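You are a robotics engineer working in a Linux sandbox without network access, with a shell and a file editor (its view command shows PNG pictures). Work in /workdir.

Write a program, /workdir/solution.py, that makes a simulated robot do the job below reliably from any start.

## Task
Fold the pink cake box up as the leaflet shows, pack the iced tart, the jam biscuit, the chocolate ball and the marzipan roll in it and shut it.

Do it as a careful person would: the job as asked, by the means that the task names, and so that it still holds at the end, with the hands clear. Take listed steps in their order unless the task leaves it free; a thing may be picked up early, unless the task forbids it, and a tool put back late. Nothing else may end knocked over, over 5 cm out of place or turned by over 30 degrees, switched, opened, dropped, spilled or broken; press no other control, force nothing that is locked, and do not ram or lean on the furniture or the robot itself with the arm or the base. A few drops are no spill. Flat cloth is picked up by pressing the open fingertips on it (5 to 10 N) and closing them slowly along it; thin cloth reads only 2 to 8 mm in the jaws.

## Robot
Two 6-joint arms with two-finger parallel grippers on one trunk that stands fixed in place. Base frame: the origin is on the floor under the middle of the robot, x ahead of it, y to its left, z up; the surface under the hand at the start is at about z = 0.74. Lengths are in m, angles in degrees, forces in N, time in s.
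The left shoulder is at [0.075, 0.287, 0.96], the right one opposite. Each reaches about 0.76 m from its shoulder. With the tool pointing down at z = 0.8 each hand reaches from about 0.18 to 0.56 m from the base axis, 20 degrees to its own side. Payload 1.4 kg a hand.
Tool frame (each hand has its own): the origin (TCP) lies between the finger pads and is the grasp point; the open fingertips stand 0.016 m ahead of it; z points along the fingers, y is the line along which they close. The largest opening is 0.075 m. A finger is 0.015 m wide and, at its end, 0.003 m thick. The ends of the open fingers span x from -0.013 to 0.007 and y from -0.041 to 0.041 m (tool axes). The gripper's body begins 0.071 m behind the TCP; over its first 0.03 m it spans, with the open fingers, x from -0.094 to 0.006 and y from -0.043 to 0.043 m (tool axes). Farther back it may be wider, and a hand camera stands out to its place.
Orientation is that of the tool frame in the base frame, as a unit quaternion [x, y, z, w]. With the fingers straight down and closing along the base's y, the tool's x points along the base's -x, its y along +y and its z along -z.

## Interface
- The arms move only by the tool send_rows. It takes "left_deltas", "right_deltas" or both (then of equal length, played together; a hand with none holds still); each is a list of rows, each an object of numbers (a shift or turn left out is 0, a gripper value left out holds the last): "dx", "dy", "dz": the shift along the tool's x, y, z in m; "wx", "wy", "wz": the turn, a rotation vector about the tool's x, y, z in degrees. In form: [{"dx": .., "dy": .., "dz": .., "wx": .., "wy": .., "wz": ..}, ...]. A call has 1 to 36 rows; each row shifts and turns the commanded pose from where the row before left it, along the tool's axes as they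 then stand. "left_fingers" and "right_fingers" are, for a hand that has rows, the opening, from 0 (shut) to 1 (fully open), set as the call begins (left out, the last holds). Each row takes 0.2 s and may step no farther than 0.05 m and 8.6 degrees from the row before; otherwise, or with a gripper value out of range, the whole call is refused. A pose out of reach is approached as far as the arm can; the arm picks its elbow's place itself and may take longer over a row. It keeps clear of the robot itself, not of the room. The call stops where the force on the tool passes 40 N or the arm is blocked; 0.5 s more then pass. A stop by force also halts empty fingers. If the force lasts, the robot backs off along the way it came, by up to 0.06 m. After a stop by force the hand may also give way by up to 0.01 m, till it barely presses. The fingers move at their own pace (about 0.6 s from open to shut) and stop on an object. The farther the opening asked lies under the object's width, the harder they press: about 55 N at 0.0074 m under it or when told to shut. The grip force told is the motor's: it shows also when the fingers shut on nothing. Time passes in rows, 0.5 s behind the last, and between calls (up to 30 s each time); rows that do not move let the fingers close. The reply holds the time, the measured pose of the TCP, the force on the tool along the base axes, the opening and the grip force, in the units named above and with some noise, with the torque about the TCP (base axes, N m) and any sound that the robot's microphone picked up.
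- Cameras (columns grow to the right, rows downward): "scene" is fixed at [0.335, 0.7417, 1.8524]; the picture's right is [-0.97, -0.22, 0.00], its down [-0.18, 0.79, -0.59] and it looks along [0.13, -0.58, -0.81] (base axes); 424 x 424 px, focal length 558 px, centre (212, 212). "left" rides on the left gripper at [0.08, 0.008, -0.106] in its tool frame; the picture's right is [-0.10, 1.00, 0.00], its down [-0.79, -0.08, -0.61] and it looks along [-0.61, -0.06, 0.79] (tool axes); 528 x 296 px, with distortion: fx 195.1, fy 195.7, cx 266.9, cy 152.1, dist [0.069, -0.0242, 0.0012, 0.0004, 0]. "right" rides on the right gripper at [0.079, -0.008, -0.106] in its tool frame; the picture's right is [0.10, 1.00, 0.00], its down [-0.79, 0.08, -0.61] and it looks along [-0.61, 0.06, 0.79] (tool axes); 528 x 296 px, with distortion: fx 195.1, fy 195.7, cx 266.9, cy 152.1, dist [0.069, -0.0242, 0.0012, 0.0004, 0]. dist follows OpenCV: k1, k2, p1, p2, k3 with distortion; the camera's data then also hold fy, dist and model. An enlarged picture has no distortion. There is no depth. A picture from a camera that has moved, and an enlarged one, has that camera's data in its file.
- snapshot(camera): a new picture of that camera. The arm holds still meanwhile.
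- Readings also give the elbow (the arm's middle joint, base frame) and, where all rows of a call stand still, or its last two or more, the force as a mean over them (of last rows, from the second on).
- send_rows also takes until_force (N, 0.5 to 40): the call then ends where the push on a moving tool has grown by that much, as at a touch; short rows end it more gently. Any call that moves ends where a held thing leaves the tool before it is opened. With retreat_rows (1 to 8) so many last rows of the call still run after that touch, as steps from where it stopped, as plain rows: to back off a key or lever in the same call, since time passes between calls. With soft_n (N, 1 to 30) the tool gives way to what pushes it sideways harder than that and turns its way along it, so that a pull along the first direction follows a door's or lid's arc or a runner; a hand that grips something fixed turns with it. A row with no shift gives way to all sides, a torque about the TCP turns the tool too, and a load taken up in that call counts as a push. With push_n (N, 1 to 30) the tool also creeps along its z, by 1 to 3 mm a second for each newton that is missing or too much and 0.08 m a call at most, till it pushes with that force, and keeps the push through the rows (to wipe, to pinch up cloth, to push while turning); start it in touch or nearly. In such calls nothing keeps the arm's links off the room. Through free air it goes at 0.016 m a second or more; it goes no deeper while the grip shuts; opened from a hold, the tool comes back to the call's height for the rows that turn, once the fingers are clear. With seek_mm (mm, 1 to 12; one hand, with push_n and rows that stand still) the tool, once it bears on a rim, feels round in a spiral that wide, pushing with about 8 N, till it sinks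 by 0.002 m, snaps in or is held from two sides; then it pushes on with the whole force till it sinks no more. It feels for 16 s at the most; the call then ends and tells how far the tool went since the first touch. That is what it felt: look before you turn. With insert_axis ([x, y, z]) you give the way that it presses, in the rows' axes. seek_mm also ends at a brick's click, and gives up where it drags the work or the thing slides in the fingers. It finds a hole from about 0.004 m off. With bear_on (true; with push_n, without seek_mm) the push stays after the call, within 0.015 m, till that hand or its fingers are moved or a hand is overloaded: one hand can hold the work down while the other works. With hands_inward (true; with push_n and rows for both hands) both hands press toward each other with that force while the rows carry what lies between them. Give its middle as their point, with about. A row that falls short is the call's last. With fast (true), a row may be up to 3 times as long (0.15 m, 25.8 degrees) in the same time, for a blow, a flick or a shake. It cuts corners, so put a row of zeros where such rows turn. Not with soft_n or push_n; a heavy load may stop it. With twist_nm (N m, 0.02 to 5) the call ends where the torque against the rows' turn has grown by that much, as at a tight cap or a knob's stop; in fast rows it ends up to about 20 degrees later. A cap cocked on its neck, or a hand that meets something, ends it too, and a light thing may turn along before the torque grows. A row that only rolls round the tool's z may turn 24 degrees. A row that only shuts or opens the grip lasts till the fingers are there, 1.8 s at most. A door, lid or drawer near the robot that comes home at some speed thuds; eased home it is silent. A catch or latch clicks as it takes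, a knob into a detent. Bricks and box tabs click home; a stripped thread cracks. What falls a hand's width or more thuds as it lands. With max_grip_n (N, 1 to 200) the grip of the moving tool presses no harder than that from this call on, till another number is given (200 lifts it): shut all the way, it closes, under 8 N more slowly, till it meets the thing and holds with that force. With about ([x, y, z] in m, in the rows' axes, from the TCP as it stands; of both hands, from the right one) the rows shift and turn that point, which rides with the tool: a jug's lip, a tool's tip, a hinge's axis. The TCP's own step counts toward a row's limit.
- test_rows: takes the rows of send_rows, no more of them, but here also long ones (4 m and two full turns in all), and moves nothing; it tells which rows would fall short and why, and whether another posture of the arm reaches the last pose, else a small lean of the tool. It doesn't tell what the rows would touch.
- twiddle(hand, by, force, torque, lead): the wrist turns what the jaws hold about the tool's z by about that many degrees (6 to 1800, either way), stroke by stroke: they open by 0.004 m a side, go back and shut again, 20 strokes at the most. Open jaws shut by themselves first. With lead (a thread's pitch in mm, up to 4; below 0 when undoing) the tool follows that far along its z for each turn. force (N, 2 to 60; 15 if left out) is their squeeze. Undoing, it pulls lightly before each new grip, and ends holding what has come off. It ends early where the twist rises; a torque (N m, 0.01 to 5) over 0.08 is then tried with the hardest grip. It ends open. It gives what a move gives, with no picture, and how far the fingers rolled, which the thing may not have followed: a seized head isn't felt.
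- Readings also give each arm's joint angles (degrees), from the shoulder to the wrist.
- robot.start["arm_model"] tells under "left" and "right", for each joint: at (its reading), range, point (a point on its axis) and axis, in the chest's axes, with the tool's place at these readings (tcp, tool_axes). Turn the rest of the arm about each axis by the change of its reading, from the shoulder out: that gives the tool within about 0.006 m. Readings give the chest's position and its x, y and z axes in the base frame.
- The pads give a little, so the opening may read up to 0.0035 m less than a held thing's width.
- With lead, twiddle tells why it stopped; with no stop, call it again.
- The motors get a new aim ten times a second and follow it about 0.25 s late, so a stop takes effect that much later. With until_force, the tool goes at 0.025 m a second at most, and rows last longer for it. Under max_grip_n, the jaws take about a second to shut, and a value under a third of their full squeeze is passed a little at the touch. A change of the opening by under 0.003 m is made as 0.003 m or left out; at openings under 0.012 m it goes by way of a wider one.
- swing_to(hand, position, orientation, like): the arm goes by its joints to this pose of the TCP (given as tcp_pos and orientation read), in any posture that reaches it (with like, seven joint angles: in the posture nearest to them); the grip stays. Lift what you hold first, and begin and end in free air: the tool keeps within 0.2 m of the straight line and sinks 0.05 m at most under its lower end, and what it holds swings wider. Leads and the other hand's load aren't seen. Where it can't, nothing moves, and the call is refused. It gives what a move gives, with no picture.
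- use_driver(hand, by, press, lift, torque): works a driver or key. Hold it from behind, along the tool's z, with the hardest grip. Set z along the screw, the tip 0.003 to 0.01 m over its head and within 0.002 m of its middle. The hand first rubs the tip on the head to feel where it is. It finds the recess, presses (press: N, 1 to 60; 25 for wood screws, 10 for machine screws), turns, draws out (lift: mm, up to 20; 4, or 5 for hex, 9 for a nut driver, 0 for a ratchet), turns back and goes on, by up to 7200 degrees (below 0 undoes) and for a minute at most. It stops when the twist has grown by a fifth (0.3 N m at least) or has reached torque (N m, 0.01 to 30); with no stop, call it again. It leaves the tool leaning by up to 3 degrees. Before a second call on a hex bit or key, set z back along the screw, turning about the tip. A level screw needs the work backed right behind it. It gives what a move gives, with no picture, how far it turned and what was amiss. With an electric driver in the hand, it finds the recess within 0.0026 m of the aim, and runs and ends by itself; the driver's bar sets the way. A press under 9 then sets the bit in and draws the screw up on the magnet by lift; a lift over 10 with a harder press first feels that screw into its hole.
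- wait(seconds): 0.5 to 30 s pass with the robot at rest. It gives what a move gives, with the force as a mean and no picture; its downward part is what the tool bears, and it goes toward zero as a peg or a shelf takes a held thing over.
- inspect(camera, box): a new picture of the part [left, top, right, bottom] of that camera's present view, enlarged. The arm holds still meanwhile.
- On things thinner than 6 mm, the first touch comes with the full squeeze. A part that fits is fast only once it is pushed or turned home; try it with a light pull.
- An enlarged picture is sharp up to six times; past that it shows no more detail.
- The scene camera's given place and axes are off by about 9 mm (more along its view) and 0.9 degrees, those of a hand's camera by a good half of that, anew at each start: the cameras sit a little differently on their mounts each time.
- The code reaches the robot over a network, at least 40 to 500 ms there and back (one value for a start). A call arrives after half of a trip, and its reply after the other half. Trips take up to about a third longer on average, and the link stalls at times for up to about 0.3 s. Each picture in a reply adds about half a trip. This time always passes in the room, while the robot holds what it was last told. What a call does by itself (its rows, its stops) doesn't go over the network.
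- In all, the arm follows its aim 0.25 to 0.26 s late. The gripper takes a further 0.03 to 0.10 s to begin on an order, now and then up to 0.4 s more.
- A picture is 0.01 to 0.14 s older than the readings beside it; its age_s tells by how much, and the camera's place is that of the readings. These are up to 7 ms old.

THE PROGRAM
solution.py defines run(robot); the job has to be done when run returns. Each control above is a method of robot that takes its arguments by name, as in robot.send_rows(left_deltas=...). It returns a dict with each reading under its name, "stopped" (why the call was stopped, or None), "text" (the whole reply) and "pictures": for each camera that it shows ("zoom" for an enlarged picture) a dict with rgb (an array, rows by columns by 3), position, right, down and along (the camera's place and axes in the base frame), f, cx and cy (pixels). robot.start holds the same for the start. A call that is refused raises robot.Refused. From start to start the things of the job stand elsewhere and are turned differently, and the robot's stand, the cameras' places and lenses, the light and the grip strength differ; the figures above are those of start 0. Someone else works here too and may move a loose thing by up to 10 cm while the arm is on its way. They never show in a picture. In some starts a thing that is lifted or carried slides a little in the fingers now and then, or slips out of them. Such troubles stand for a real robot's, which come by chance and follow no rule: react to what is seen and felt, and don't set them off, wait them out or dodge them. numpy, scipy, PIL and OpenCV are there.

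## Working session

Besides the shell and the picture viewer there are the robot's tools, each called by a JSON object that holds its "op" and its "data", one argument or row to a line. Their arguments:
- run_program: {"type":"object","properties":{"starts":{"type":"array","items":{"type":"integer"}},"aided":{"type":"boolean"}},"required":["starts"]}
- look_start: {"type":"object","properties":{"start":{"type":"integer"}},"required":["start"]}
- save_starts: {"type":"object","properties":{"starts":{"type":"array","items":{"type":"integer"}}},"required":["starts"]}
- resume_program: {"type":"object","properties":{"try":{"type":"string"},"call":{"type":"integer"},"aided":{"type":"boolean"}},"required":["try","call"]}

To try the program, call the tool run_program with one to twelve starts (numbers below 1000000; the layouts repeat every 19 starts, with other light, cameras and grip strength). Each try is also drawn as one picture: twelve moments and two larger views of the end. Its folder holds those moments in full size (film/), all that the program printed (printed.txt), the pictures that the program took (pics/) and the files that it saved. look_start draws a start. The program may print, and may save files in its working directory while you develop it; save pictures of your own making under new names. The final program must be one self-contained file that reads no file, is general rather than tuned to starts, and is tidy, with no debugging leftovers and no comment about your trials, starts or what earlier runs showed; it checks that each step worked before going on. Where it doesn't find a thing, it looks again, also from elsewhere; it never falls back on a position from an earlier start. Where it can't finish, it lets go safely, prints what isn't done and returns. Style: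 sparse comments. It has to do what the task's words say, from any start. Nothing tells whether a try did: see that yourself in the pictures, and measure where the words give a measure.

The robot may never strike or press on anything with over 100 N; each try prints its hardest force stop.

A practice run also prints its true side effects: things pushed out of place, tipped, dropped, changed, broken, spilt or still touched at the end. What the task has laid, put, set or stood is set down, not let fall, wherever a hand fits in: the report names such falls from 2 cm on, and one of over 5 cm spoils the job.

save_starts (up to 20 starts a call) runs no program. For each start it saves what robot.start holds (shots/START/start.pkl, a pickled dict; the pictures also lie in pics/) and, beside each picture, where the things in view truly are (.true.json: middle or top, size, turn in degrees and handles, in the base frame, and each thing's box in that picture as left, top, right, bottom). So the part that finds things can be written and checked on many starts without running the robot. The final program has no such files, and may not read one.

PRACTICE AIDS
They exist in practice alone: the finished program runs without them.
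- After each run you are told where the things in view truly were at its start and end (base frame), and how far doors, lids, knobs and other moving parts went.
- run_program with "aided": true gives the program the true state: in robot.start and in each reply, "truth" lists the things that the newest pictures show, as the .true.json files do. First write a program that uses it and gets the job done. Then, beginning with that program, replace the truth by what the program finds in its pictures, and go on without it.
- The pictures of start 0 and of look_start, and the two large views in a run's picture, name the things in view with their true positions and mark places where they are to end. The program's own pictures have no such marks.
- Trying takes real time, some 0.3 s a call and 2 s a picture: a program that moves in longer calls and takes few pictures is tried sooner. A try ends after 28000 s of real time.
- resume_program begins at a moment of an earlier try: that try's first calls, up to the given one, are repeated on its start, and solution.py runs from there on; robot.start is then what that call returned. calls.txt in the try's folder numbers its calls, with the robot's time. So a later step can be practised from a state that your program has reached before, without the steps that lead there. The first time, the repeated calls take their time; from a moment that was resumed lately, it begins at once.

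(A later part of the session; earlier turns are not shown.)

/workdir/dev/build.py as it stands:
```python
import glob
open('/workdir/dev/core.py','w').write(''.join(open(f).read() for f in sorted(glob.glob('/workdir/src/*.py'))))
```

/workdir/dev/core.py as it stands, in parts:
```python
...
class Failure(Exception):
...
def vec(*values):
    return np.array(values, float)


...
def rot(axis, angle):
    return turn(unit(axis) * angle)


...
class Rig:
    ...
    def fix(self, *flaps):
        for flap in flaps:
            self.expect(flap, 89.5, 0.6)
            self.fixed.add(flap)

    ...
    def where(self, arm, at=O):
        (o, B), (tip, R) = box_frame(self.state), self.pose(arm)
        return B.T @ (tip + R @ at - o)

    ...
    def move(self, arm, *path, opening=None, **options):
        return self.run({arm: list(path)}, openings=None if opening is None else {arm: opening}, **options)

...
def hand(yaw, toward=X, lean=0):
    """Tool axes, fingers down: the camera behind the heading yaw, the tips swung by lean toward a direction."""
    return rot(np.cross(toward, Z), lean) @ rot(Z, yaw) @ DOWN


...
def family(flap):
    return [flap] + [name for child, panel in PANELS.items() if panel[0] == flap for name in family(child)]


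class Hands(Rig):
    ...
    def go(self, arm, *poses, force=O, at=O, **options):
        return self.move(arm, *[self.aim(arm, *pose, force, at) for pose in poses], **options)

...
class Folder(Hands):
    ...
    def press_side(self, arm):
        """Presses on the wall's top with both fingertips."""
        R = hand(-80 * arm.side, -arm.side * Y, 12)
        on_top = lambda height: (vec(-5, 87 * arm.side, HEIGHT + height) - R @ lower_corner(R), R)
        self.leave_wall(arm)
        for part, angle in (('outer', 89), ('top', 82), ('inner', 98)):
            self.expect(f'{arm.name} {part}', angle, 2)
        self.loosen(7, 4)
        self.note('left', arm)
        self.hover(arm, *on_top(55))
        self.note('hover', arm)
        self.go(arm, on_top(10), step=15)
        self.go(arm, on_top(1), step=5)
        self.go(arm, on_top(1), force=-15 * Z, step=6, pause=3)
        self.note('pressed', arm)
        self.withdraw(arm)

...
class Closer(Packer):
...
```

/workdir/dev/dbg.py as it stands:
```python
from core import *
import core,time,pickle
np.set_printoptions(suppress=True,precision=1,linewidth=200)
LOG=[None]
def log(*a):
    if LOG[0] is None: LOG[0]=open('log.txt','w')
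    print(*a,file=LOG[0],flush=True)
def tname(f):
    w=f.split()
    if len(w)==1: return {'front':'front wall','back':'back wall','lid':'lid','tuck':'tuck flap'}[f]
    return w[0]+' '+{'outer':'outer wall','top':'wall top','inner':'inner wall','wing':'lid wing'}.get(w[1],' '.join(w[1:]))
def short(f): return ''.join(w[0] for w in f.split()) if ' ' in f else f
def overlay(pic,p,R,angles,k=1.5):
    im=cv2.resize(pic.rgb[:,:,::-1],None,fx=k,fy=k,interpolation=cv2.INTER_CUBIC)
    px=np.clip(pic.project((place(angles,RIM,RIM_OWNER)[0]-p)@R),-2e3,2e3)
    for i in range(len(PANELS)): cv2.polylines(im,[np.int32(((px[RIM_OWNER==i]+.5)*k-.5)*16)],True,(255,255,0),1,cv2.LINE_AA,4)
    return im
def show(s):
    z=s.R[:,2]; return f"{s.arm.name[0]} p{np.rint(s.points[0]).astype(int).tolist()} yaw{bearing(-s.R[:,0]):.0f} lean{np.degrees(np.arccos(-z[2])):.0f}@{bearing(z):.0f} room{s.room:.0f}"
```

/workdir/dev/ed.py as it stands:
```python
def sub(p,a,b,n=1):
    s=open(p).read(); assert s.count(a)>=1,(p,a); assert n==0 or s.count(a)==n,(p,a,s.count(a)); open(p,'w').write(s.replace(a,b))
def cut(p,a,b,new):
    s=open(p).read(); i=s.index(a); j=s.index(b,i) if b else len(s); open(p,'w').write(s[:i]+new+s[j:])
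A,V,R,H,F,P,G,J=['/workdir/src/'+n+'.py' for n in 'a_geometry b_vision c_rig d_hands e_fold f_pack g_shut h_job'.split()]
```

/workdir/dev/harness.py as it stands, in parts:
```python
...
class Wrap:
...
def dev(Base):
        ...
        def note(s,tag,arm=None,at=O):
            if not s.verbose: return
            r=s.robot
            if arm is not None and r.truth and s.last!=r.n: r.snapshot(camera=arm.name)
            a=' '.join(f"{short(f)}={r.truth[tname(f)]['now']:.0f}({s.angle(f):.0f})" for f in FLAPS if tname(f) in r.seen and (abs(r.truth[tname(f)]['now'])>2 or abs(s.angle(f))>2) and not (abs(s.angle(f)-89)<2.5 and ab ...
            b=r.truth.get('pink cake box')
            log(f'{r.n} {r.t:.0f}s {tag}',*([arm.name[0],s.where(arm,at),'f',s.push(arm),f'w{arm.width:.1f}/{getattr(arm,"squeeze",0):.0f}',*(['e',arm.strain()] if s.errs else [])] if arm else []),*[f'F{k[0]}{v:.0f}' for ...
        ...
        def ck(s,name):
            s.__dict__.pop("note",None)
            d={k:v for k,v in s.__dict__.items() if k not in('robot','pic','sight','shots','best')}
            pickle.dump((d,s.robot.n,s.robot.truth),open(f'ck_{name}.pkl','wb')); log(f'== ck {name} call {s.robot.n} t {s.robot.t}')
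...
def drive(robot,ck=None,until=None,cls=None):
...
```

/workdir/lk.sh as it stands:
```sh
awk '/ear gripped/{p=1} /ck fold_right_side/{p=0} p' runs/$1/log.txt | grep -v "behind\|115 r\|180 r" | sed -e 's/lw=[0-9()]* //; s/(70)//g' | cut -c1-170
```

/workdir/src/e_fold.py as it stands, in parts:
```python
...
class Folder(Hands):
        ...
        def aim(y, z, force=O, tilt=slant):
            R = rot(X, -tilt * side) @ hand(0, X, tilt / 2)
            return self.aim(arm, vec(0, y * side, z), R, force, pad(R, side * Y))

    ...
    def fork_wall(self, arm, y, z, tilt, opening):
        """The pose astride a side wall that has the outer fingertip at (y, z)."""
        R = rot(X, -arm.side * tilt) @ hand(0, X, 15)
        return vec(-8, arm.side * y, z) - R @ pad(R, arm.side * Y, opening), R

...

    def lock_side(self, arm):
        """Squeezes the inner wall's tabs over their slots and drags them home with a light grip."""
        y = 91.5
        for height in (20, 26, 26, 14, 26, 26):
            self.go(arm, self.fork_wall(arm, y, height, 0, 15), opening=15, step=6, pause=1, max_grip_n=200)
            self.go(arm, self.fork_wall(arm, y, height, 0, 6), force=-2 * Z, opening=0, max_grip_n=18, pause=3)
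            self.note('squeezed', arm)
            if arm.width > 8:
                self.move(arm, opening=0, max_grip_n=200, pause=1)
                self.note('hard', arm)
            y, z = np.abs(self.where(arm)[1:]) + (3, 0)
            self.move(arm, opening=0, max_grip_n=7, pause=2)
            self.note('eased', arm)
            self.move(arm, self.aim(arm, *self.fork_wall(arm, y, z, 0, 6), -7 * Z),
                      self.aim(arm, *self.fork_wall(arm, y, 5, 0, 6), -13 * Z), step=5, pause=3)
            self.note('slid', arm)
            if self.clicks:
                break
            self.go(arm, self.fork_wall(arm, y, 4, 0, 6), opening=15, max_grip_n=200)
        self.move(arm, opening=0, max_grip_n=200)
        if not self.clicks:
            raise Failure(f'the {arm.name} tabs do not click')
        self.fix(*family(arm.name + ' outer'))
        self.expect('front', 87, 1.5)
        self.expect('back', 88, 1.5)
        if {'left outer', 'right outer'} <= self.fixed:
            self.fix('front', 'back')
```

```bash
cd /workdir && cut -c1-250 runs/107_start2865/log.txt
```

```text
pos 6.1/23 6.1/23
reopen 10.2/0 6.7/10
0 18 6.1/17>6.4/7 6.1/20>6.1/20 6.1/18>6.4/7 6.1/17>6.4/7 6.1/17>6.4/7 6.1/17>6.4/6
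0 24 5.8/27>6.4/8 5.8/26>6.4/8 5.8/27>6.4/8 5.8/25>6.4/8 5.8/26>6.4/7 5.8/28>6.4/8
0.001 18 6.1/16>6.4/6 6.1/18>6.4/6 6.1/18>6.4/6 6.1/18>6.4/6 6.1/17>6.4/7 6.1/16>6.4/7
0.001 24 5.8/27>6.4/8 5.8/27>6.4/8 5.8/25>6.4/7 5.8/26>6.4/7 5.8/26>6.4/7 5.8/27>6.4/7
```

```bash
cd /workdir && python3 - <<'EOF'
import sys; sys.path.insert(0,'dev')
from ed import *
cut(F,"    def lock_side(self, arm):","        self.fix(*family(arm.name + ' outer'))",'''    def drag_tabs(self, arm, y, height):
        """Squeezes the inner wall's tabs over their slots and drags them down with a light grip; returns where the wall is."""
        self.go(arm, self.fork_wall(arm, y, height, 0, 15), opening=15, step=6, pause=1, max_grip_n=200)
        self.go(arm, self.fork_wall(arm, y, height, 0, 6), force=-2 * Z, opening=0, max_grip_n=26, pause=3)
        self.note('squeezed', arm)
        if arm.width > 8:
            self.move(arm, opening=0, max_grip_n=200, pause=1)
            self.note('hard', arm)
        y, z = np.abs(self.where(arm)[1:]) + (3, 0)
        self.move(arm, opening=0, max_grip_n=7, pause=2)
        if arm.squeeze > 12:
            self.note('stuck', arm)
            self.move(arm, opening=10, pause=1)
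            self.move(arm, opening=0, pause=3)
        self.move(arm, self.aim(arm, *self.fork_wall(arm, y, z, 0, 6), -7 * Z),
                  self.aim(arm, *self.fork_wall(arm, y, 5, 0, 6), -13 * Z), step=5, pause=3)
        self.note('slid', arm)
        return y

    def lock_side(self, arm):
        y = 91.5
        for height in (20, 26, 26, 14, 26, 26):
            y = self.drag_tabs(arm, y, height)
            if self.clicks:
                break
            self.go(arm, self.fork_wall(arm, y, 4, 0, 6), opening=15, max_grip_n=200)
        self.move(arm, opening=0, max_grip_n=200)
        if not self.clicks:
            raise Failure(f'the {arm.name} tabs do not click')
''')
EOF
grep -n "self.fix(\*family" -B3 -A2 src/e_fold.py; python3 dev/build.py; cat > solution.py <<'EOF'
import sys; sys.path.insert(0,'/workdir/dev')
from harness import *
class C(Closer):
    def hold_ear(s,arm):
        Closer.hold_ear(s,arm)
        s.go(arm,(s.where(arm)+vec(2,0,2.5),rot(-Y,-7.5)@hand(0,X,35)),step=3,pause=2); s.note('bad',arm)
    def roll_side(s,arm):
        Closer.roll_side(s,arm); s.ck('rolled')
@guard
def run(robot):
    drive(robot,'/workdir/runs/101_start2865/ck_fold_left_ears.pkl','fold_right_side',C)
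EOF
```

```text
440-        self.move(arm, opening=0, max_grip_n=200)
441-        if not self.clicks:
442-            raise Failure(f'the {arm.name} tabs do not click')
443:        self.fix(*family(arm.name + ' outer'))
444-        self.expect('front', 87, 1.5)
445-        self.expect('back', 88, 1.5)
```

{"op": "resume_program", "data": {
  "try": "101_start2865",
  "call": 215,
  "aided": true
}}

```text
start 2865: the program ran to its end; ended at 621 s after 145 calls; force stops 0; side effects: cakebox right side is still touched; cakebox right inner is still touched; picture: runs/108_start2865/film.png
truly, at the start (base frame, m): pink cake box middle [0.35, 0.167, 0.741], turned -110.0 degrees; iced tart middle [0.341, -0.169, 0.756], turned -36.0 degrees; pink cake box inside top [0.354, 0.166, 0.742], turned -110.0 degrees; jam biscuit middle [0.419, -0.226, 0.756], turned -36.0 degrees; chocolate ball middle [0.271, -0.266, 0.759], turned -36.0 degrees; marzipan roll middle [0.348, -0.323, 0.756], turned -30.0 degrees; pink cake box right outer wall middle [0.311, 0.057, 0.741], turned to -0.0 degrees (shut 90.0, open 0.0); pink cake box right wall top middle [0.302, 0.03, 0.741], turned to 0.0 degrees (shut 90.0, open 0.0); pink cake box right inner wall middle [0.292, 0.004, 0.741], turned to 0.0 degrees (shut 90.0, open 0.0); pink cake box right back ear middle [0.39, 0.032, 0.741], turned to 0.0 degrees (shut 90.0, open 0.0); pink cake box right front ear middle [0.234, 0.087, 0.741], turned to -0.0 degrees (shut 90.0, open 0.0); pink cake box back wall middle [0.43, 0.139, 0.741], turned to -0.0 degrees (shut 90.0, open 0.0); pink cake box front wall middle [0.271, 0.195, 0.741], turned to 0.0 degrees (shut 90.0, open 0.0); cake sheet middle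 [0.345, -0.246, 0.744], turned -36.0 degrees; pink cake box right lid wing middle [0.477, 0.014, 0.741], turned to 0.0 degrees (shut 90.0, open 0.0); pink cake box lid middle [0.509, 0.111, 0.741], turned to -0.0 degrees (shut 90.0, open 0.0)
truly, at the end (base frame, m): pink cake box middle [0.369, 0.23, 0.741], turned -87.0 degrees; pink cake box inside top [0.373, 0.23, 0.742], turned -87.0 degrees; jam biscuit middle [0.419, -0.226, 0.756], turned -36.0 degrees; marzipan roll middle [0.348, -0.323, 0.756], turned -30.0 degrees; pink cake box right outer wall middle [0.374, 0.14, 0.767], turned to 90.3 degrees (shut 90.0, open 0.0); pink cake box right inner wall middle [0.374, 0.144, 0.768], turned to 93.1 degrees (shut 90.0, open 0.0); pink cake box right front ear middle [0.34, 0.14, 0.767], turned to 89.8 degrees (shut 90.0, open 0.0); pink cake box right wall top middle [0.374, 0.142, 0.793], turned to 87.5 degrees (shut 90.0, open 0.0); pink cake box left front ear middle [0.329, 0.317, 0.767], turned to 87.9 degrees (shut 90.0, open 0.0); pink cake box front wall middle [0.309, 0.226, 0.767], turned to 86.7 degrees (shut 90.0, open 0.0); pink cake box left back ear middle [0.396, 0.322, 0.765], turned to 85.8 degrees (shut 90.0, open 0.0); pink cake box back wall middle [0.427, 0.234, 0.767], turned to 91.5 degrees (shut 90.0, open 0.0); pink cake box left outer wall middle [0.362, 0.347, 0.741], turned to 0.2 degrees (shut 90.0, open 0.0); pink cake box left wall top middle [0.36, 0.375, 0.741], turned to -0.0 degrees (shut 90.0, open 0.0); pink cake box left lid wing middle [0.449, 0.333, 0.846], turned to 35.5 degrees (shut 90.0, open 0.0); pink cake box right lid wing middle [0.47, 0.134, 0.839], turned to 0.7 degrees (shut 90.0, open 0.0)
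truly, parts that move: pink cake box right outer wall turns from 90 (shut) to 0 (open) degrees: -0 at the start, -0 to 90.5 on the way, 90.3 at the end; pink cake box right wall top turns from 90 (shut) to 0 (open) degrees: 0 at the start, -0.5 to 96.7 on the way, 87.5 at the end; pink cake box right inner wall turns from 90 (shut) to 0 (open) degrees: 0 at the start, -0.4 to 106.8 on the way, 93.1 at the end; pink cake box right back ear turns from 90 (shut) to 0 (open) degrees: 0 at the start, -1 to 145.2 on the way, 89.7 at the end; pink cake box right front ear turns from 90 (shut) to 0 (open) degrees: -0 at the start, -1 to 144.5 on the way, 89.8 at the end; pink cake box back wall turns from 90 (shut) to 0 (open) degrees: -0 at the start, -0 to 91.8 on the way, 91.5 at the end; pink cake box front wall turns from 90 (shut) to 0 (open) degrees: 0 at the start, 0 to 91.7 on the way, 86.7 at the end; pink cake box right lid wing turns from 90 (shut) to 0 (open) degrees: 0 at the start, 0 to 0.9 on the way, 0.7 at the end
```

```bash
cd /workdir && ./lk.sh 108_start2865
```

```text
296 518s ear gripped l [41.5 86.5 34.2] f [ 0.  -0.1  1.5] w1.0/52 | front=86(86) back=62(60) ro=45(49) ri=3(8) rfe=85(86) | [368 229   4]  [369 224   2]
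299 525s ear down l [27.9 86.  25.8] f [ 0.5 -0.1 -0.6] w1.0/54 | front=86(86) ro=44(49) ri=3(8) rfe=85(86) | [369 228   4] tilt1 [369 224   2]
301 527s bad l [29.9 85.4 27. ] f [ 0.1 -0.1  0.6] w1.0/54 | front=86(86) back=83(87) ro=44(49) ri=3(8) rfe=85(86) | [369 227   4]  [369 224   2]
315 547s stroked r [ -6.2 -72.5  19.7] f [-0.4 -0.7 -1.3] w26.2/0 | front=85(86) back=85(83) ro=90 rt=93 ri=57 | [370 231   3] tilt1 [370 221   2]
== ck rolled call 315 t 547.0
317 550s upright l [27.4 89.4 23.9] f [ 2.5 -0.4 -6.4] w1.0/53 | back=92(83) lbe=92(87) ro=89 rt=97 ri=55 | [369 230   2] tilt1 [370 221   2]
320 554s squeezed r [ -5.2 -85.3  19.2] f [-0.2 -0.8 -1.2] w6.1/25 | back=92(83) ro=90 rt=74 ri=107 | [369 230   3] tilt1 [370 221   2]
323 560s slid r [ -6.7 -84.4   0. ] f [ -0.2   0.3 -11.6] w6.4/7 | back=92(83) ro=90 rt=75 ri=105 | [368 230   3]  [370 221   2]
327 565s squeezed r [ -5.5 -84.2  21.3] f [-0.7 -0.7 -0.2] w5.8/28 | back=92(83) ro=90 rt=74 ri=106 | [368 230   3]  [370 221   2]
330 571s slid r [ -6.  -85.    3.3] f [ -0.1   0.3 -12.2] w6.4/7 | back=92(83) ro=90 rt=75 ri=105 | [368 230   3]  [370 221   2]
334 577s squeezed r [ -8.8 -85.1  19. ] f [-0.3 -0.4 -0. ] w5.8/27 | back=92(83) ro=90 rt=74 ri=106 | [369 230   3]  [370 221   2]
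337 583s slid r [ -8.6 -85.8   2.1] f [  0.2   0.3 -12.1] w6.4/7 | back=92(83) ro=90 rt=75 ri=105 | [369 230   3]  [370 221   2]
341 588s squeezed r [ -5.5 -83.7  13.2] f [-0.3  0.2 -1.9] w5.8/28 | back=92(83) ro=90 rt=75 ri=106 | [369 230   3]  [370 221   2]
344 594s slid r [ -6.6 -84.4   2.2] f [ -0.    0.5 -12.2] w6.1/8 | back=92(83) ro=90 rt=75 ri=105 | [369 230   3]  [370 221   2]
348 599s squeezed r [ -7.6 -84.4  20.6] f [-0.6 -0.6  0.1] w5.8/28 | back=92(83) ro=90 rt=76 ri=104 | [369 230   3]  [370 221   2]
351 605s slid r [ -7.5 -85.4   1.8] f [  0.4   1.  -12.9] w6.4/7 | back=92(83) ro=90 rt=83 ri=98 | [369 230   3]  [370 221   2]
355 611s squeezed r [ -7.6 -84.2  20.2] f [-1.  -0.7  0.4] w6.1/28 | back=92(83) ro=90 rt=84 ri=97 | [369 230   3]  [370 221   2]
  # 357 ['heard: click, click']
358 617s slid r [ -8.  -85.    2.7] f [  0.4   0.9 -13. ] w6.4/7 | back=92(83) ro=90 rt=88 ri=93 | [369 230   3]  [370 221   2]
```

```bash
cd /workdir && python3 - <<'EOF'
import sys; sys.path.insert(0,'dev')
from ed import *
sub(F,"def drag_tabs(self, arm, y, height):","def drag_tabs(self, arm, y, height, grip=7, push=13):")
sub(F,"""opening=0, max_grip_n=7, pause=2)
        if arm.squeeze > 12:""","""opening=0, max_grip_n=grip, pause=2)
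        if arm.squeeze > grip + 5:""")
sub(F,"self.fork_wall(arm, y, 5, 0, 6), -13 * Z)","self.fork_wall(arm, y, 5, 0, 6), -push * Z)")
EOF
python3 dev/build.py; cat > solution.py <<'EOF'
import sys; sys.path.insert(0,'/workdir/dev')
from harness import *
@guard
def run(robot):
    g=dev(Closer)(robot,'/workdir/runs/108_start2865/ck_rolled.pkl'); g.shots=[]; left,a=g.arms
    g.go(left, (g.where(left) - 2 * X - 3 * Z, rot(-Y, 6) @ hand(0, X, 35)), force=-4 * Z, step=4, pause=1)
    y=91.5
    for k in range(4):
        y=g.drag_tabs(a,y,20,12,20)
        if g.clicks: break
        g.go(a, g.fork_wall(a, y, 4, 0, 6), opening=15, max_grip_n=200)
EOF
```

```text
(no output)
```

{"op": "resume_program", "data": {
  "try": "108_start2865",
  "call": 315,
  "aided": true
}}

```text
start 2865: the program ran to its end; ended at 573 s after 14 calls; force stops 0; side effects: cakebox left back ear is still touched; cakebox right side is still touched; cakebox right inner is still touched; picture: runs/109_start2865/film.png
truly, at the start (base frame, m): pink cake box middle [0.35, 0.167, 0.741], turned -110.0 degrees; iced tart middle [0.341, -0.169, 0.756], turned -36.0 degrees; pink cake box inside top [0.354, 0.166, 0.742], turned -110.0 degrees; jam biscuit middle [0.419, -0.226, 0.756], turned -36.0 degrees; chocolate ball middle [0.271, -0.266, 0.759], turned -36.0 degrees; marzipan roll middle [0.348, -0.323, 0.756], turned -30.0 degrees; pink cake box right outer wall middle [0.311, 0.057, 0.741], turned to -0.0 degrees (shut 90.0, open 0.0); pink cake box right wall top middle [0.302, 0.03, 0.741], turned to 0.0 degrees (shut 90.0, open 0.0); pink cake box right inner wall middle [0.292, 0.004, 0.741], turned to 0.0 degrees (shut 90.0, open 0.0); pink cake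 box right back ear middle [0.39, 0.032, 0.741], turned to 0.0 degrees (shut 90.0, open 0.0); pink cake box right front ear middle [0.234, 0.087, 0.741], turned to -0.0 degrees (shut 90.0, open 0.0); pink cake box back wall middle [0.43, 0.139, 0.741], turned to -0.0 degrees (shut 90.0, open 0.0); pink cake box front wall middle [0.271, 0.195, 0.741], turned to 0.0 degrees (shut 90.0, open 0.0); cake sheet middle [0.345, -0.246, 0.744], turned -36.0 degrees; pink cake box right lid wing middle [0.477, 0.014, 0.741], turned to 0.0 degrees (shut 90.0, open 0.0); pink cake box lid middle [0.509, 0.111, 0.741], turned to -0.0 degrees (shut 90.0, open 0.0)
truly, at the end (base frame, m): pink cake box middle [0.368, 0.23, 0.741], turned -87.0 degrees; iced tart middle [0.341, -0.169, 0.756], turned -36.0 degrees; pink cake box inside top [0.372, 0.23, 0.742], turned -87.0 degrees; jam biscuit middle [0.419, -0.226, 0.756], turned -36.0 degrees; pink cake box right outer wall middle [0.373, 0.139, 0.767], turned to 90.2 degrees (shut 90.0, open 0.0); pink cake box right inner wall middle [0.373, 0.144, 0.768], turned to 92.4 degrees (shut 90.0, open 0.0); pink cake box left back ear middle [0.396, 0.319, 0.765], turned to 91.9 degrees (shut 90.0, open 0.0); pink cake box right wall top middle [0.373, 0.142, 0.793], turned to 88.1 degrees (shut 90.0, open 0.0); pink cake box right front ear middle [0.339, 0.14, 0.767], turned to 89.8 degrees (shut 90.0, open 0.0); pink cake box right back ear middle [0.405, 0.143, 0.765], turned to 89.7 degrees (shut 90.0, open 0.0); pink cake box left outer wall middle [0.362, 0.347, 0.741], turned to 0.3 degrees (shut 90.0, open 0.0); pink cake box left front ear middle [0.329, 0.317, 0.767], turned to 87.9 degrees (shut 90.0, open 0.0); pink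 cake box left wall top middle [0.36, 0.375, 0.741], turned to -0.0 degrees (shut 90.0, open 0.0); pink cake box left inner wall middle [0.359, 0.403, 0.741], turned to -0.0 degrees (shut 90.0, open 0.0); pink cake box back wall middle [0.426, 0.233, 0.767], turned to 91.5 degrees (shut 90.0, open 0.0); pink cake box left lid wing middle [0.449, 0.333, 0.846], turned to 35.6 degrees (shut 90.0, open 0.0)
truly, parts that move: pink cake box right outer wall turns from 90 (shut) to 0 (open) degrees: -0 at the start, -0 to 90.5 on the way, 90.2 at the end; pink cake box right wall top turns from 90 (shut) to 0 (open) degrees: 0 at the start, -0.5 to 96.6 on the way, 88.1 at the end; pink cake box right inner wall turns from 90 (shut) to 0 (open) degrees: 0 at the start, -0.4 to 106.8 on the way, 92.4 at the end; pink cake box right back ear turns from 90 (shut) to 0 (open) degrees: 0 at the start, -1 to 145.2 on the way, 89.7 at the end; pink cake box right front ear turns from 90 (shut) to 0 (open) degrees: -0 at the start, -1 to 144.5 on the way, 89.8 at the end; pink cake box back wall turns from 90 (shut) to 0 (open) degrees: -0 at the start, -0 to 91.8 on the way, 91.5 at the end; pink cake box front wall turns from 90 (shut) to 0 (open) degrees: 0 at the start, 0 to 91.7 on the way, 85.3 at the end; pink cake box right lid wing turns from 90 (shut) to 0 (open) degrees: 0 at the start, 0 to 0.9 on the way, 0.8 at the end
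```

```bash
cd /workdir && cut -c1-170 runs/109_start2865/log.txt; cat > solution.py <<'EOF'
import sys; sys.path.insert(0,'/workdir/dev')
from harness import *
@guard
def run(robot):
    g=dev(Closer)(robot,'/workdir/runs/108_start2865/ck_rolled.pkl'); g.shots=[]; left,a=g.arms
    g.go(left, (g.where(left) - 2 * X - 3 * Z, rot(-Y, 6) @ hand(0, X, 35)), force=-4 * Z, step=4, pause=1)
    y=g.drag_tabs(a,91.5,20)
    if not g.clicks: g.press_side(a)
    g.note('end',a)
EOF
```

```text
319 553s squeezed r [ -4.9 -83.8  19.8] f [ 0.2 -0.9 -1.6] w8.0/21 | back=92(83) ro=90(70) rt=74(70) ri=107(70) | [368 230   3]  [370 221   2]
322 560s slid r [ -7.9 -84.6   2.6] f [  0.3   0.7 -19.3] w6.4/12 | back=92(83) ro=90(70) rt=82(70) ri=99(70) | [368 230   3]  [370 221   2]
326 566s squeezed r [ -4.8 -83.2  21.3] f [-0.1  0.3 -2.5] w6.1/27 | back=92(83) ro=90(70) rt=82(70) ri=98(70) | [368 230   3]  [370 221   2]
  # 328 ['heard: click, click']
329 573s slid r [ -5.8 -84.7   1.9] f [ -0.1   0.6 -18.8] w6.4/12 | back=92(83) ro=90(70) rt=88(70) ri=92(70) | [368 230   3]  [370 221   2]
```

{"op": "resume_program", "data": {
  "try": "108_start2865",
  "call": 315,
  "aided": true
}}

```text
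start 2865: the program ran to its end; ended at 579 s after 20 calls; force stops 0; side effects: cakebox left back ear is still touched; picture: runs/110_start2865/film.png
truly, at the start (base frame, m): pink cake box middle [0.35, 0.167, 0.741], turned -110.0 degrees; iced tart middle [0.341, -0.169, 0.756], turned -36.0 degrees; pink cake box inside top [0.354, 0.166, 0.742], turned -110.0 degrees; jam biscuit middle [0.419, -0.226, 0.756], turned -36.0 degrees; chocolate ball middle [0.271, -0.266, 0.759], turned -36.0 degrees; marzipan roll middle [0.348, -0.323, 0.756], turned -30.0 degrees; pink cake box right outer wall middle [0.311, 0.057, 0.741], turned to -0.0 degrees (shut 90.0, open 0.0); pink cake box right wall top middle [0.302, 0.03, 0.741], turned to 0.0 degrees (shut 90.0, open 0.0); pink cake box right inner wall middle [0.292, 0.004, 0.741], turned to 0.0 degrees (shut 90.0, open 0.0); pink cake box right back ear middle [0.39, 0.032, 0.741], turned to 0.0 degrees (shut 90.0, open 0.0); pink cake box right front ear middle [0.234, 0.087, 0.741], turned to -0.0 degrees (shut 90.0, open 0.0); pink cake box back wall middle [0.43, 0.139, 0.741], turned to -0.0 degrees (shut 90.0, open 0.0); pink cake box front wall middle [0.271, 0.195, 0.741], turned to 0.0 degrees (shut 90.0, open 0.0); cake sheet middle [0.345, -0.246, 0.744], turned -36.0 degrees; pink cake box right lid wing middle [0.477, 0.014, 0.741], turned to 0.0 degrees (shut 90.0, open 0.0); pink cake box lid middle [0.509, 0.111, 0.741], turned to -0.0 degrees (shut 90.0, open 0.0)
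truly, at the end (base frame, m): pink cake box middle [0.369, 0.229, 0.741], turned -86.0 degrees; iced tart middle [0.341, -0.169, 0.756], turned -36.0 degrees; pink cake box inside top [0.373, 0.229, 0.742], turned -86.0 degrees; jam biscuit middle [0.419, -0.226, 0.756], turned -36.0 degrees; pink cake box left back ear middle [0.395, 0.319, 0.765], turned to 91.2 degrees (shut 90.0, open 0.0); pink cake box left outer wall middle [0.361, 0.346, 0.741], turned to 0.3 degrees (shut 90.0, open 0.0); pink cake box left front ear middle [0.328, 0.316, 0.767], turned to 87.9 degrees (shut 90.0, open 0.0); pink cake box left wall top middle [0.359, 0.374, 0.741], turned to -0.0 degrees (shut 90.0, open 0.0); pink cake box right wall top middle [0.375, 0.14, 0.793], turned to 81.1 degrees (shut 90.0, open 0.0); pink cake box right front ear middle [0.34, 0.138, 0.767], turned to 89.5 degrees (shut 90.0, open 0.0); pink cake box left inner wall middle [0.357, 0.402, 0.742], turned to -0.0 degrees (shut 90.0, open 0.0); pink cake box right inner wall middle [0.375, 0.143, 0.768], turned to 98.0 degrees (shut 90.0, open 0.0); pink cake box right outer wall middle [0.375, 0.138, 0.767], turned to 89.5 degrees (shut 90.0, open 0.0); pink cake box back wall middle [0.427, 0.233, 0.767], turned to 91.5 degrees (shut 90.0, open 0.0); pink cake box left lid wing middle [0.449, 0.333, 0.846], turned to 35.6 degrees (shut 90.0, open 0.0); pink cake box right back ear middle [0.407, 0.143, 0.765], turned to 89.5 degrees (shut 90.0, open 0.0)
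truly, parts that move: pink cake box right outer wall turns from 90 (shut) to 0 (open) degrees: -0 at the start, -0 to 90.2 on the way, 89.5 at the end; pink cake box right wall top turns from 90 (shut) to 0 (open) degrees: 0 at the start, 0 to 96.4 on the way, 81.1 at the end; pink cake box right inner wall turns from 90 (shut) to 0 (open) degrees: 0 at the start, 0 to 106.9 on the way, 98 at the end; pink cake box right back ear turns from 90 (shut) to 0 (open) degrees: 0 at the start, 0 to 89.8 on the way, 89.5 at the end; pink cake box right front ear turns from 90 (shut) to 0 (open) degrees: -0 at the start, -0 to 89.8 on the way, 89.5 at the end; pink cake box back wall turns from 90 (shut) to 0 (open) degrees: -0 at the start, -0 to 91.5 on the way, 91.5 at the end; pink cake box front wall turns from 90 (shut) to 0 (open) degrees: 0 at the start, 0 to 85.3 on the way, 85.3 at the end; pink cake box right lid wing turns from 90 (shut) to 0 (open) degrees: 0 at the start, 0 to 0 on the way, 0 at the end
```

```bash
cd /workdir && cut -c1-170 runs/110_start2865/log.txt
```

```text
  # 317 ['stopped in row 4 (right hand): the held thing left the tool; the commanded pose is now the measured one'] 'stopped in row 4 (right hand): the held thing left th
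319 553s squeezed r [ -4.1 -85.9  20.2] f [-0.6 -0.9 -1. ] w5.8/27 | back=92(83) lw=36(37) ro=90(70) rt=73(70) ri=107(70) | [369 229   3]  [370 221   2]
322 560s slid r [ -5.3 -86.3   2.6] f [ -0.2   0.6 -12.3] w6.4/8 | back=92(83) lw=36(37) ro=90(70) rt=81(70) ri=100(70) | [368 229   4]  [370 221   2]
327 565s left r [-21.3 -86.2  89.1] f [-0.1  0.6 -1.1] w74.9/0 | back=92(83) lw=36(37) rt=81(82) ri=98(98) | [369 229   4]  [370 221   2]
Traceback (most recent call last):
  File "/workdir/dev/harness.py", line 86, in run
    try: f(robot)
         ~^^^^^^^
  File "solution.py", line 8, in run
    if not g.clicks: g.press_side(a)
                     ~~~~~~~~~~~~^^^
  File "/workdir/dev/core.py", line 1396, in press_side
    self.hover(arm, *on_top(55))
    ~~~~~~~~~~^^^^^^^^^^^^^^^^^^
  File "/workdir/dev/core.py", line 910, in hover
    raise Failure(f'the {arm.name} hand does not get to the box')
core.Failure: the right hand does not get to the box
```

```bash
cd /workdir && python3 - <<'EOF'
import sys; sys.path.insert(0,'dev')
from ed import *
sub(F,"R = hand(-80 * arm.side, -arm.side * Y, 12)","R = hand(-70 * arm.side, -arm.side * Y, 25)")
EOF
python3 dev/build.py; cat > solution.py <<'EOF'
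import sys; sys.path.insert(0,'/workdir/dev')
from harness import *
@guard
def run(robot):
    g=dev(Closer)(robot,'/workdir/runs/108_start2865/ck_rolled.pkl'); g.shots=[]; left,a=g.arms
    g.go(left, (g.where(left) - 2 * X - 3 * Z, rot(-Y, 6) @ hand(0, X, 35)), force=-4 * Z, step=4, pause=1)
    y=g.drag_tabs(a,91.5,20,3,8)
    if not g.clicks: g.press_side(a)
    g.note('end',a)
EOF
```

```text
(no output)
```

{"op": "resume_program", "data": {
  "try": "108_start2865",
  "call": 315,
  "aided": true
}}

```text
start 2865: the program ran to its end; ended at 579 s after 20 calls; force stops 0; side effects: cakebox left back ear is still touched; picture: runs/111_start2865/film.png
truly, at the start (base frame, m): pink cake box middle [0.35, 0.167, 0.741], turned -110.0 degrees; iced tart middle [0.341, -0.169, 0.756], turned -36.0 degrees; pink cake box inside top [0.354, 0.166, 0.742], turned -110.0 degrees; jam biscuit middle [0.419, -0.226, 0.756], turned -36.0 degrees; chocolate ball middle [0.271, -0.266, 0.759], turned -36.0 degrees; marzipan roll middle [0.348, -0.323, 0.756], turned -30.0 degrees; pink cake box right outer wall middle [0.311, 0.057, 0.741], turned to -0.0 degrees (shut 90.0, open 0.0); pink cake box right wall top middle [0.302, 0.03, 0.741], turned to 0.0 degrees (shut 90.0, open 0.0); pink cake box right inner wall middle [0.292, 0.004, 0.741], turned to 0.0 degrees (shut 90.0, open 0.0); pink cake box right back ear middle [0.39, 0.032, 0.741], turned to 0.0 degrees (shut 90.0, open 0.0); pink cake box right front ear middle [0.234, 0.087, 0.741], turned to -0.0 degrees (shut 90.0, open 0.0); pink cake box back wall middle [0.43, 0.139, 0.741], turned to -0.0 degrees (shut 90.0, open 0.0); pink cake box front wall middle [0.271,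 0.195, 0.741], turned to 0.0 degrees (shut 90.0, open 0.0); cake sheet middle [0.345, -0.246, 0.744], turned -36.0 degrees; pink cake box right lid wing middle [0.477, 0.014, 0.741], turned to 0.0 degrees (shut 90.0, open 0.0); pink cake box lid middle [0.509, 0.111, 0.741], turned to -0.0 degrees (shut 90.0, open 0.0)
truly, at the end (base frame, m): pink cake box middle [0.369, 0.23, 0.741], turned -87.0 degrees; iced tart middle [0.341, -0.169, 0.756], turned -36.0 degrees; pink cake box inside top [0.373, 0.23, 0.742], turned -87.0 degrees; jam biscuit middle [0.419, -0.226, 0.756], turned -36.0 degrees; pink cake box left back ear middle [0.396, 0.319, 0.765], turned to 92.3 degrees (shut 90.0, open 0.0); pink cake box left outer wall middle [0.363, 0.347, 0.741], turned to 0.6 degrees (shut 90.0, open 0.0); pink cake box left front ear middle [0.329, 0.317, 0.767], turned to 88.0 degrees (shut 90.0, open 0.0); pink cake box left wall top middle [0.361, 0.375, 0.742], turned to -0.0 degrees (shut 90.0, open 0.0); pink cake box left inner wall middle [0.359, 0.403, 0.742], turned to -0.0 degrees (shut 90.0, open 0.0); pink cake box back wall middle [0.427, 0.233, 0.767], turned to 91.7 degrees (shut 90.0, open 0.0); pink cake box right wall top middle [0.374, 0.141, 0.794], turned to 73.4 degrees (shut 90.0, open 0.0); pink cake box left lid wing middle [0.45, 0.333, 0.846], turned to 35.6 degrees (shut 90.0, open 0.0); pink cake box right lid wing middle [0.469, 0.134, 0.839], turned to 0.7 degrees (shut 90.0, open 0.0); pink cake box front wall middle [0.309, 0.227, 0.767], turned to 85.4 degrees (shut 90.0, open 0.0); pink cake box right inner wall middle [0.374, 0.144, 0.769], turned to 104.8 degrees (shut 90.0, open 0.0); pink cake box right outer wall middle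 [0.374, 0.139, 0.767], turned to 89.6 degrees (shut 90.0, open 0.0)
truly, parts that move: pink cake box right outer wall turns from 90 (shut) to 0 (open) degrees: -0 at the start, -0 to 90.2 on the way, 89.6 at the end; pink cake box right wall top turns from 90 (shut) to 0 (open) degrees: 0 at the start, 0 to 96.7 on the way, 73.4 at the end; pink cake box right inner wall turns from 90 (shut) to 0 (open) degrees: 0 at the start, 0 to 109.5 on the way, 104.8 at the end; pink cake box right back ear turns from 90 (shut) to 0 (open) degrees: 0 at the start, 0 to 89.8 on the way, 89.5 at the end; pink cake box right front ear turns from 90 (shut) to 0 (open) degrees: -0 at the start, -0 to 89.8 on the way, 89.5 at the end; pink cake box back wall turns from 90 (shut) to 0 (open) degrees: -0 at the start, -0 to 91.7 on the way, 91.7 at the end; pink cake box front wall turns from 90 (shut) to 0 (open) degrees: 0 at the start, 0 to 85.4 on the way, 85.4 at the end; pink cake box right lid wing turns from 90 (shut) to 0 (open) degrees: 0 at the start, 0 to 0.7 on the way, 0.7 at the end
```

```bash
cd /workdir && cut -c1-170 runs/111_start2865/log.txt
```

```text
319 553s squeezed r [ -4.3 -84.6  20.1] f [-0.3 -1.3 -0.9] w6.1/23 | back=92(83) lw=36(37) ro=90(70) rt=71(70) ri=110(70) | [369 230   3]  [370 221   2]
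322 558s slid r [ -6.3 -83.7   8.7] f [ 0.8  1.1 -9.8] w6.4/5 | back=92(83) lw=36(37) ro=90(70) rt=74(70) ri=106(70) | [369 230   3]  [370 221   2]
327 564s left r [-23.1 -84.1  93.6] f [ 0.1  0.6 -0.9] w74.6/0 | back=92(83) lw=36(37) rt=73(82) ri=106(98) | [369 230   3]  [370 221   2]
  look#329 r ok=True shift 7 n189 sp0.000 bare0.00 su22 0.1s rt=73(82) ri=105(98)
329 568s hover r [  5.2 -89.6 108.8] f [0. 0. 0.] w74.6/0 | lw=36(38) rt=73(82) ri=105(98) | [369 230   3]  [366 227   2]
333 576s pressed r [ -5.5 -85.6  50.6] f [ -0.8   0.9 -13.3] w74.2/0 | lw=36(38) rt=73(82) ri=105(98) | [369 230   3]  [366 227   2]
335 578s end r [  -9.3 -118.9  127.3] f [ 0.2 -0.3  0.5] w74.6/0 | front=85(87) lw=36(38) rt=73(82) ri=105(98) | [369 230   3]  [366 227   2]
```

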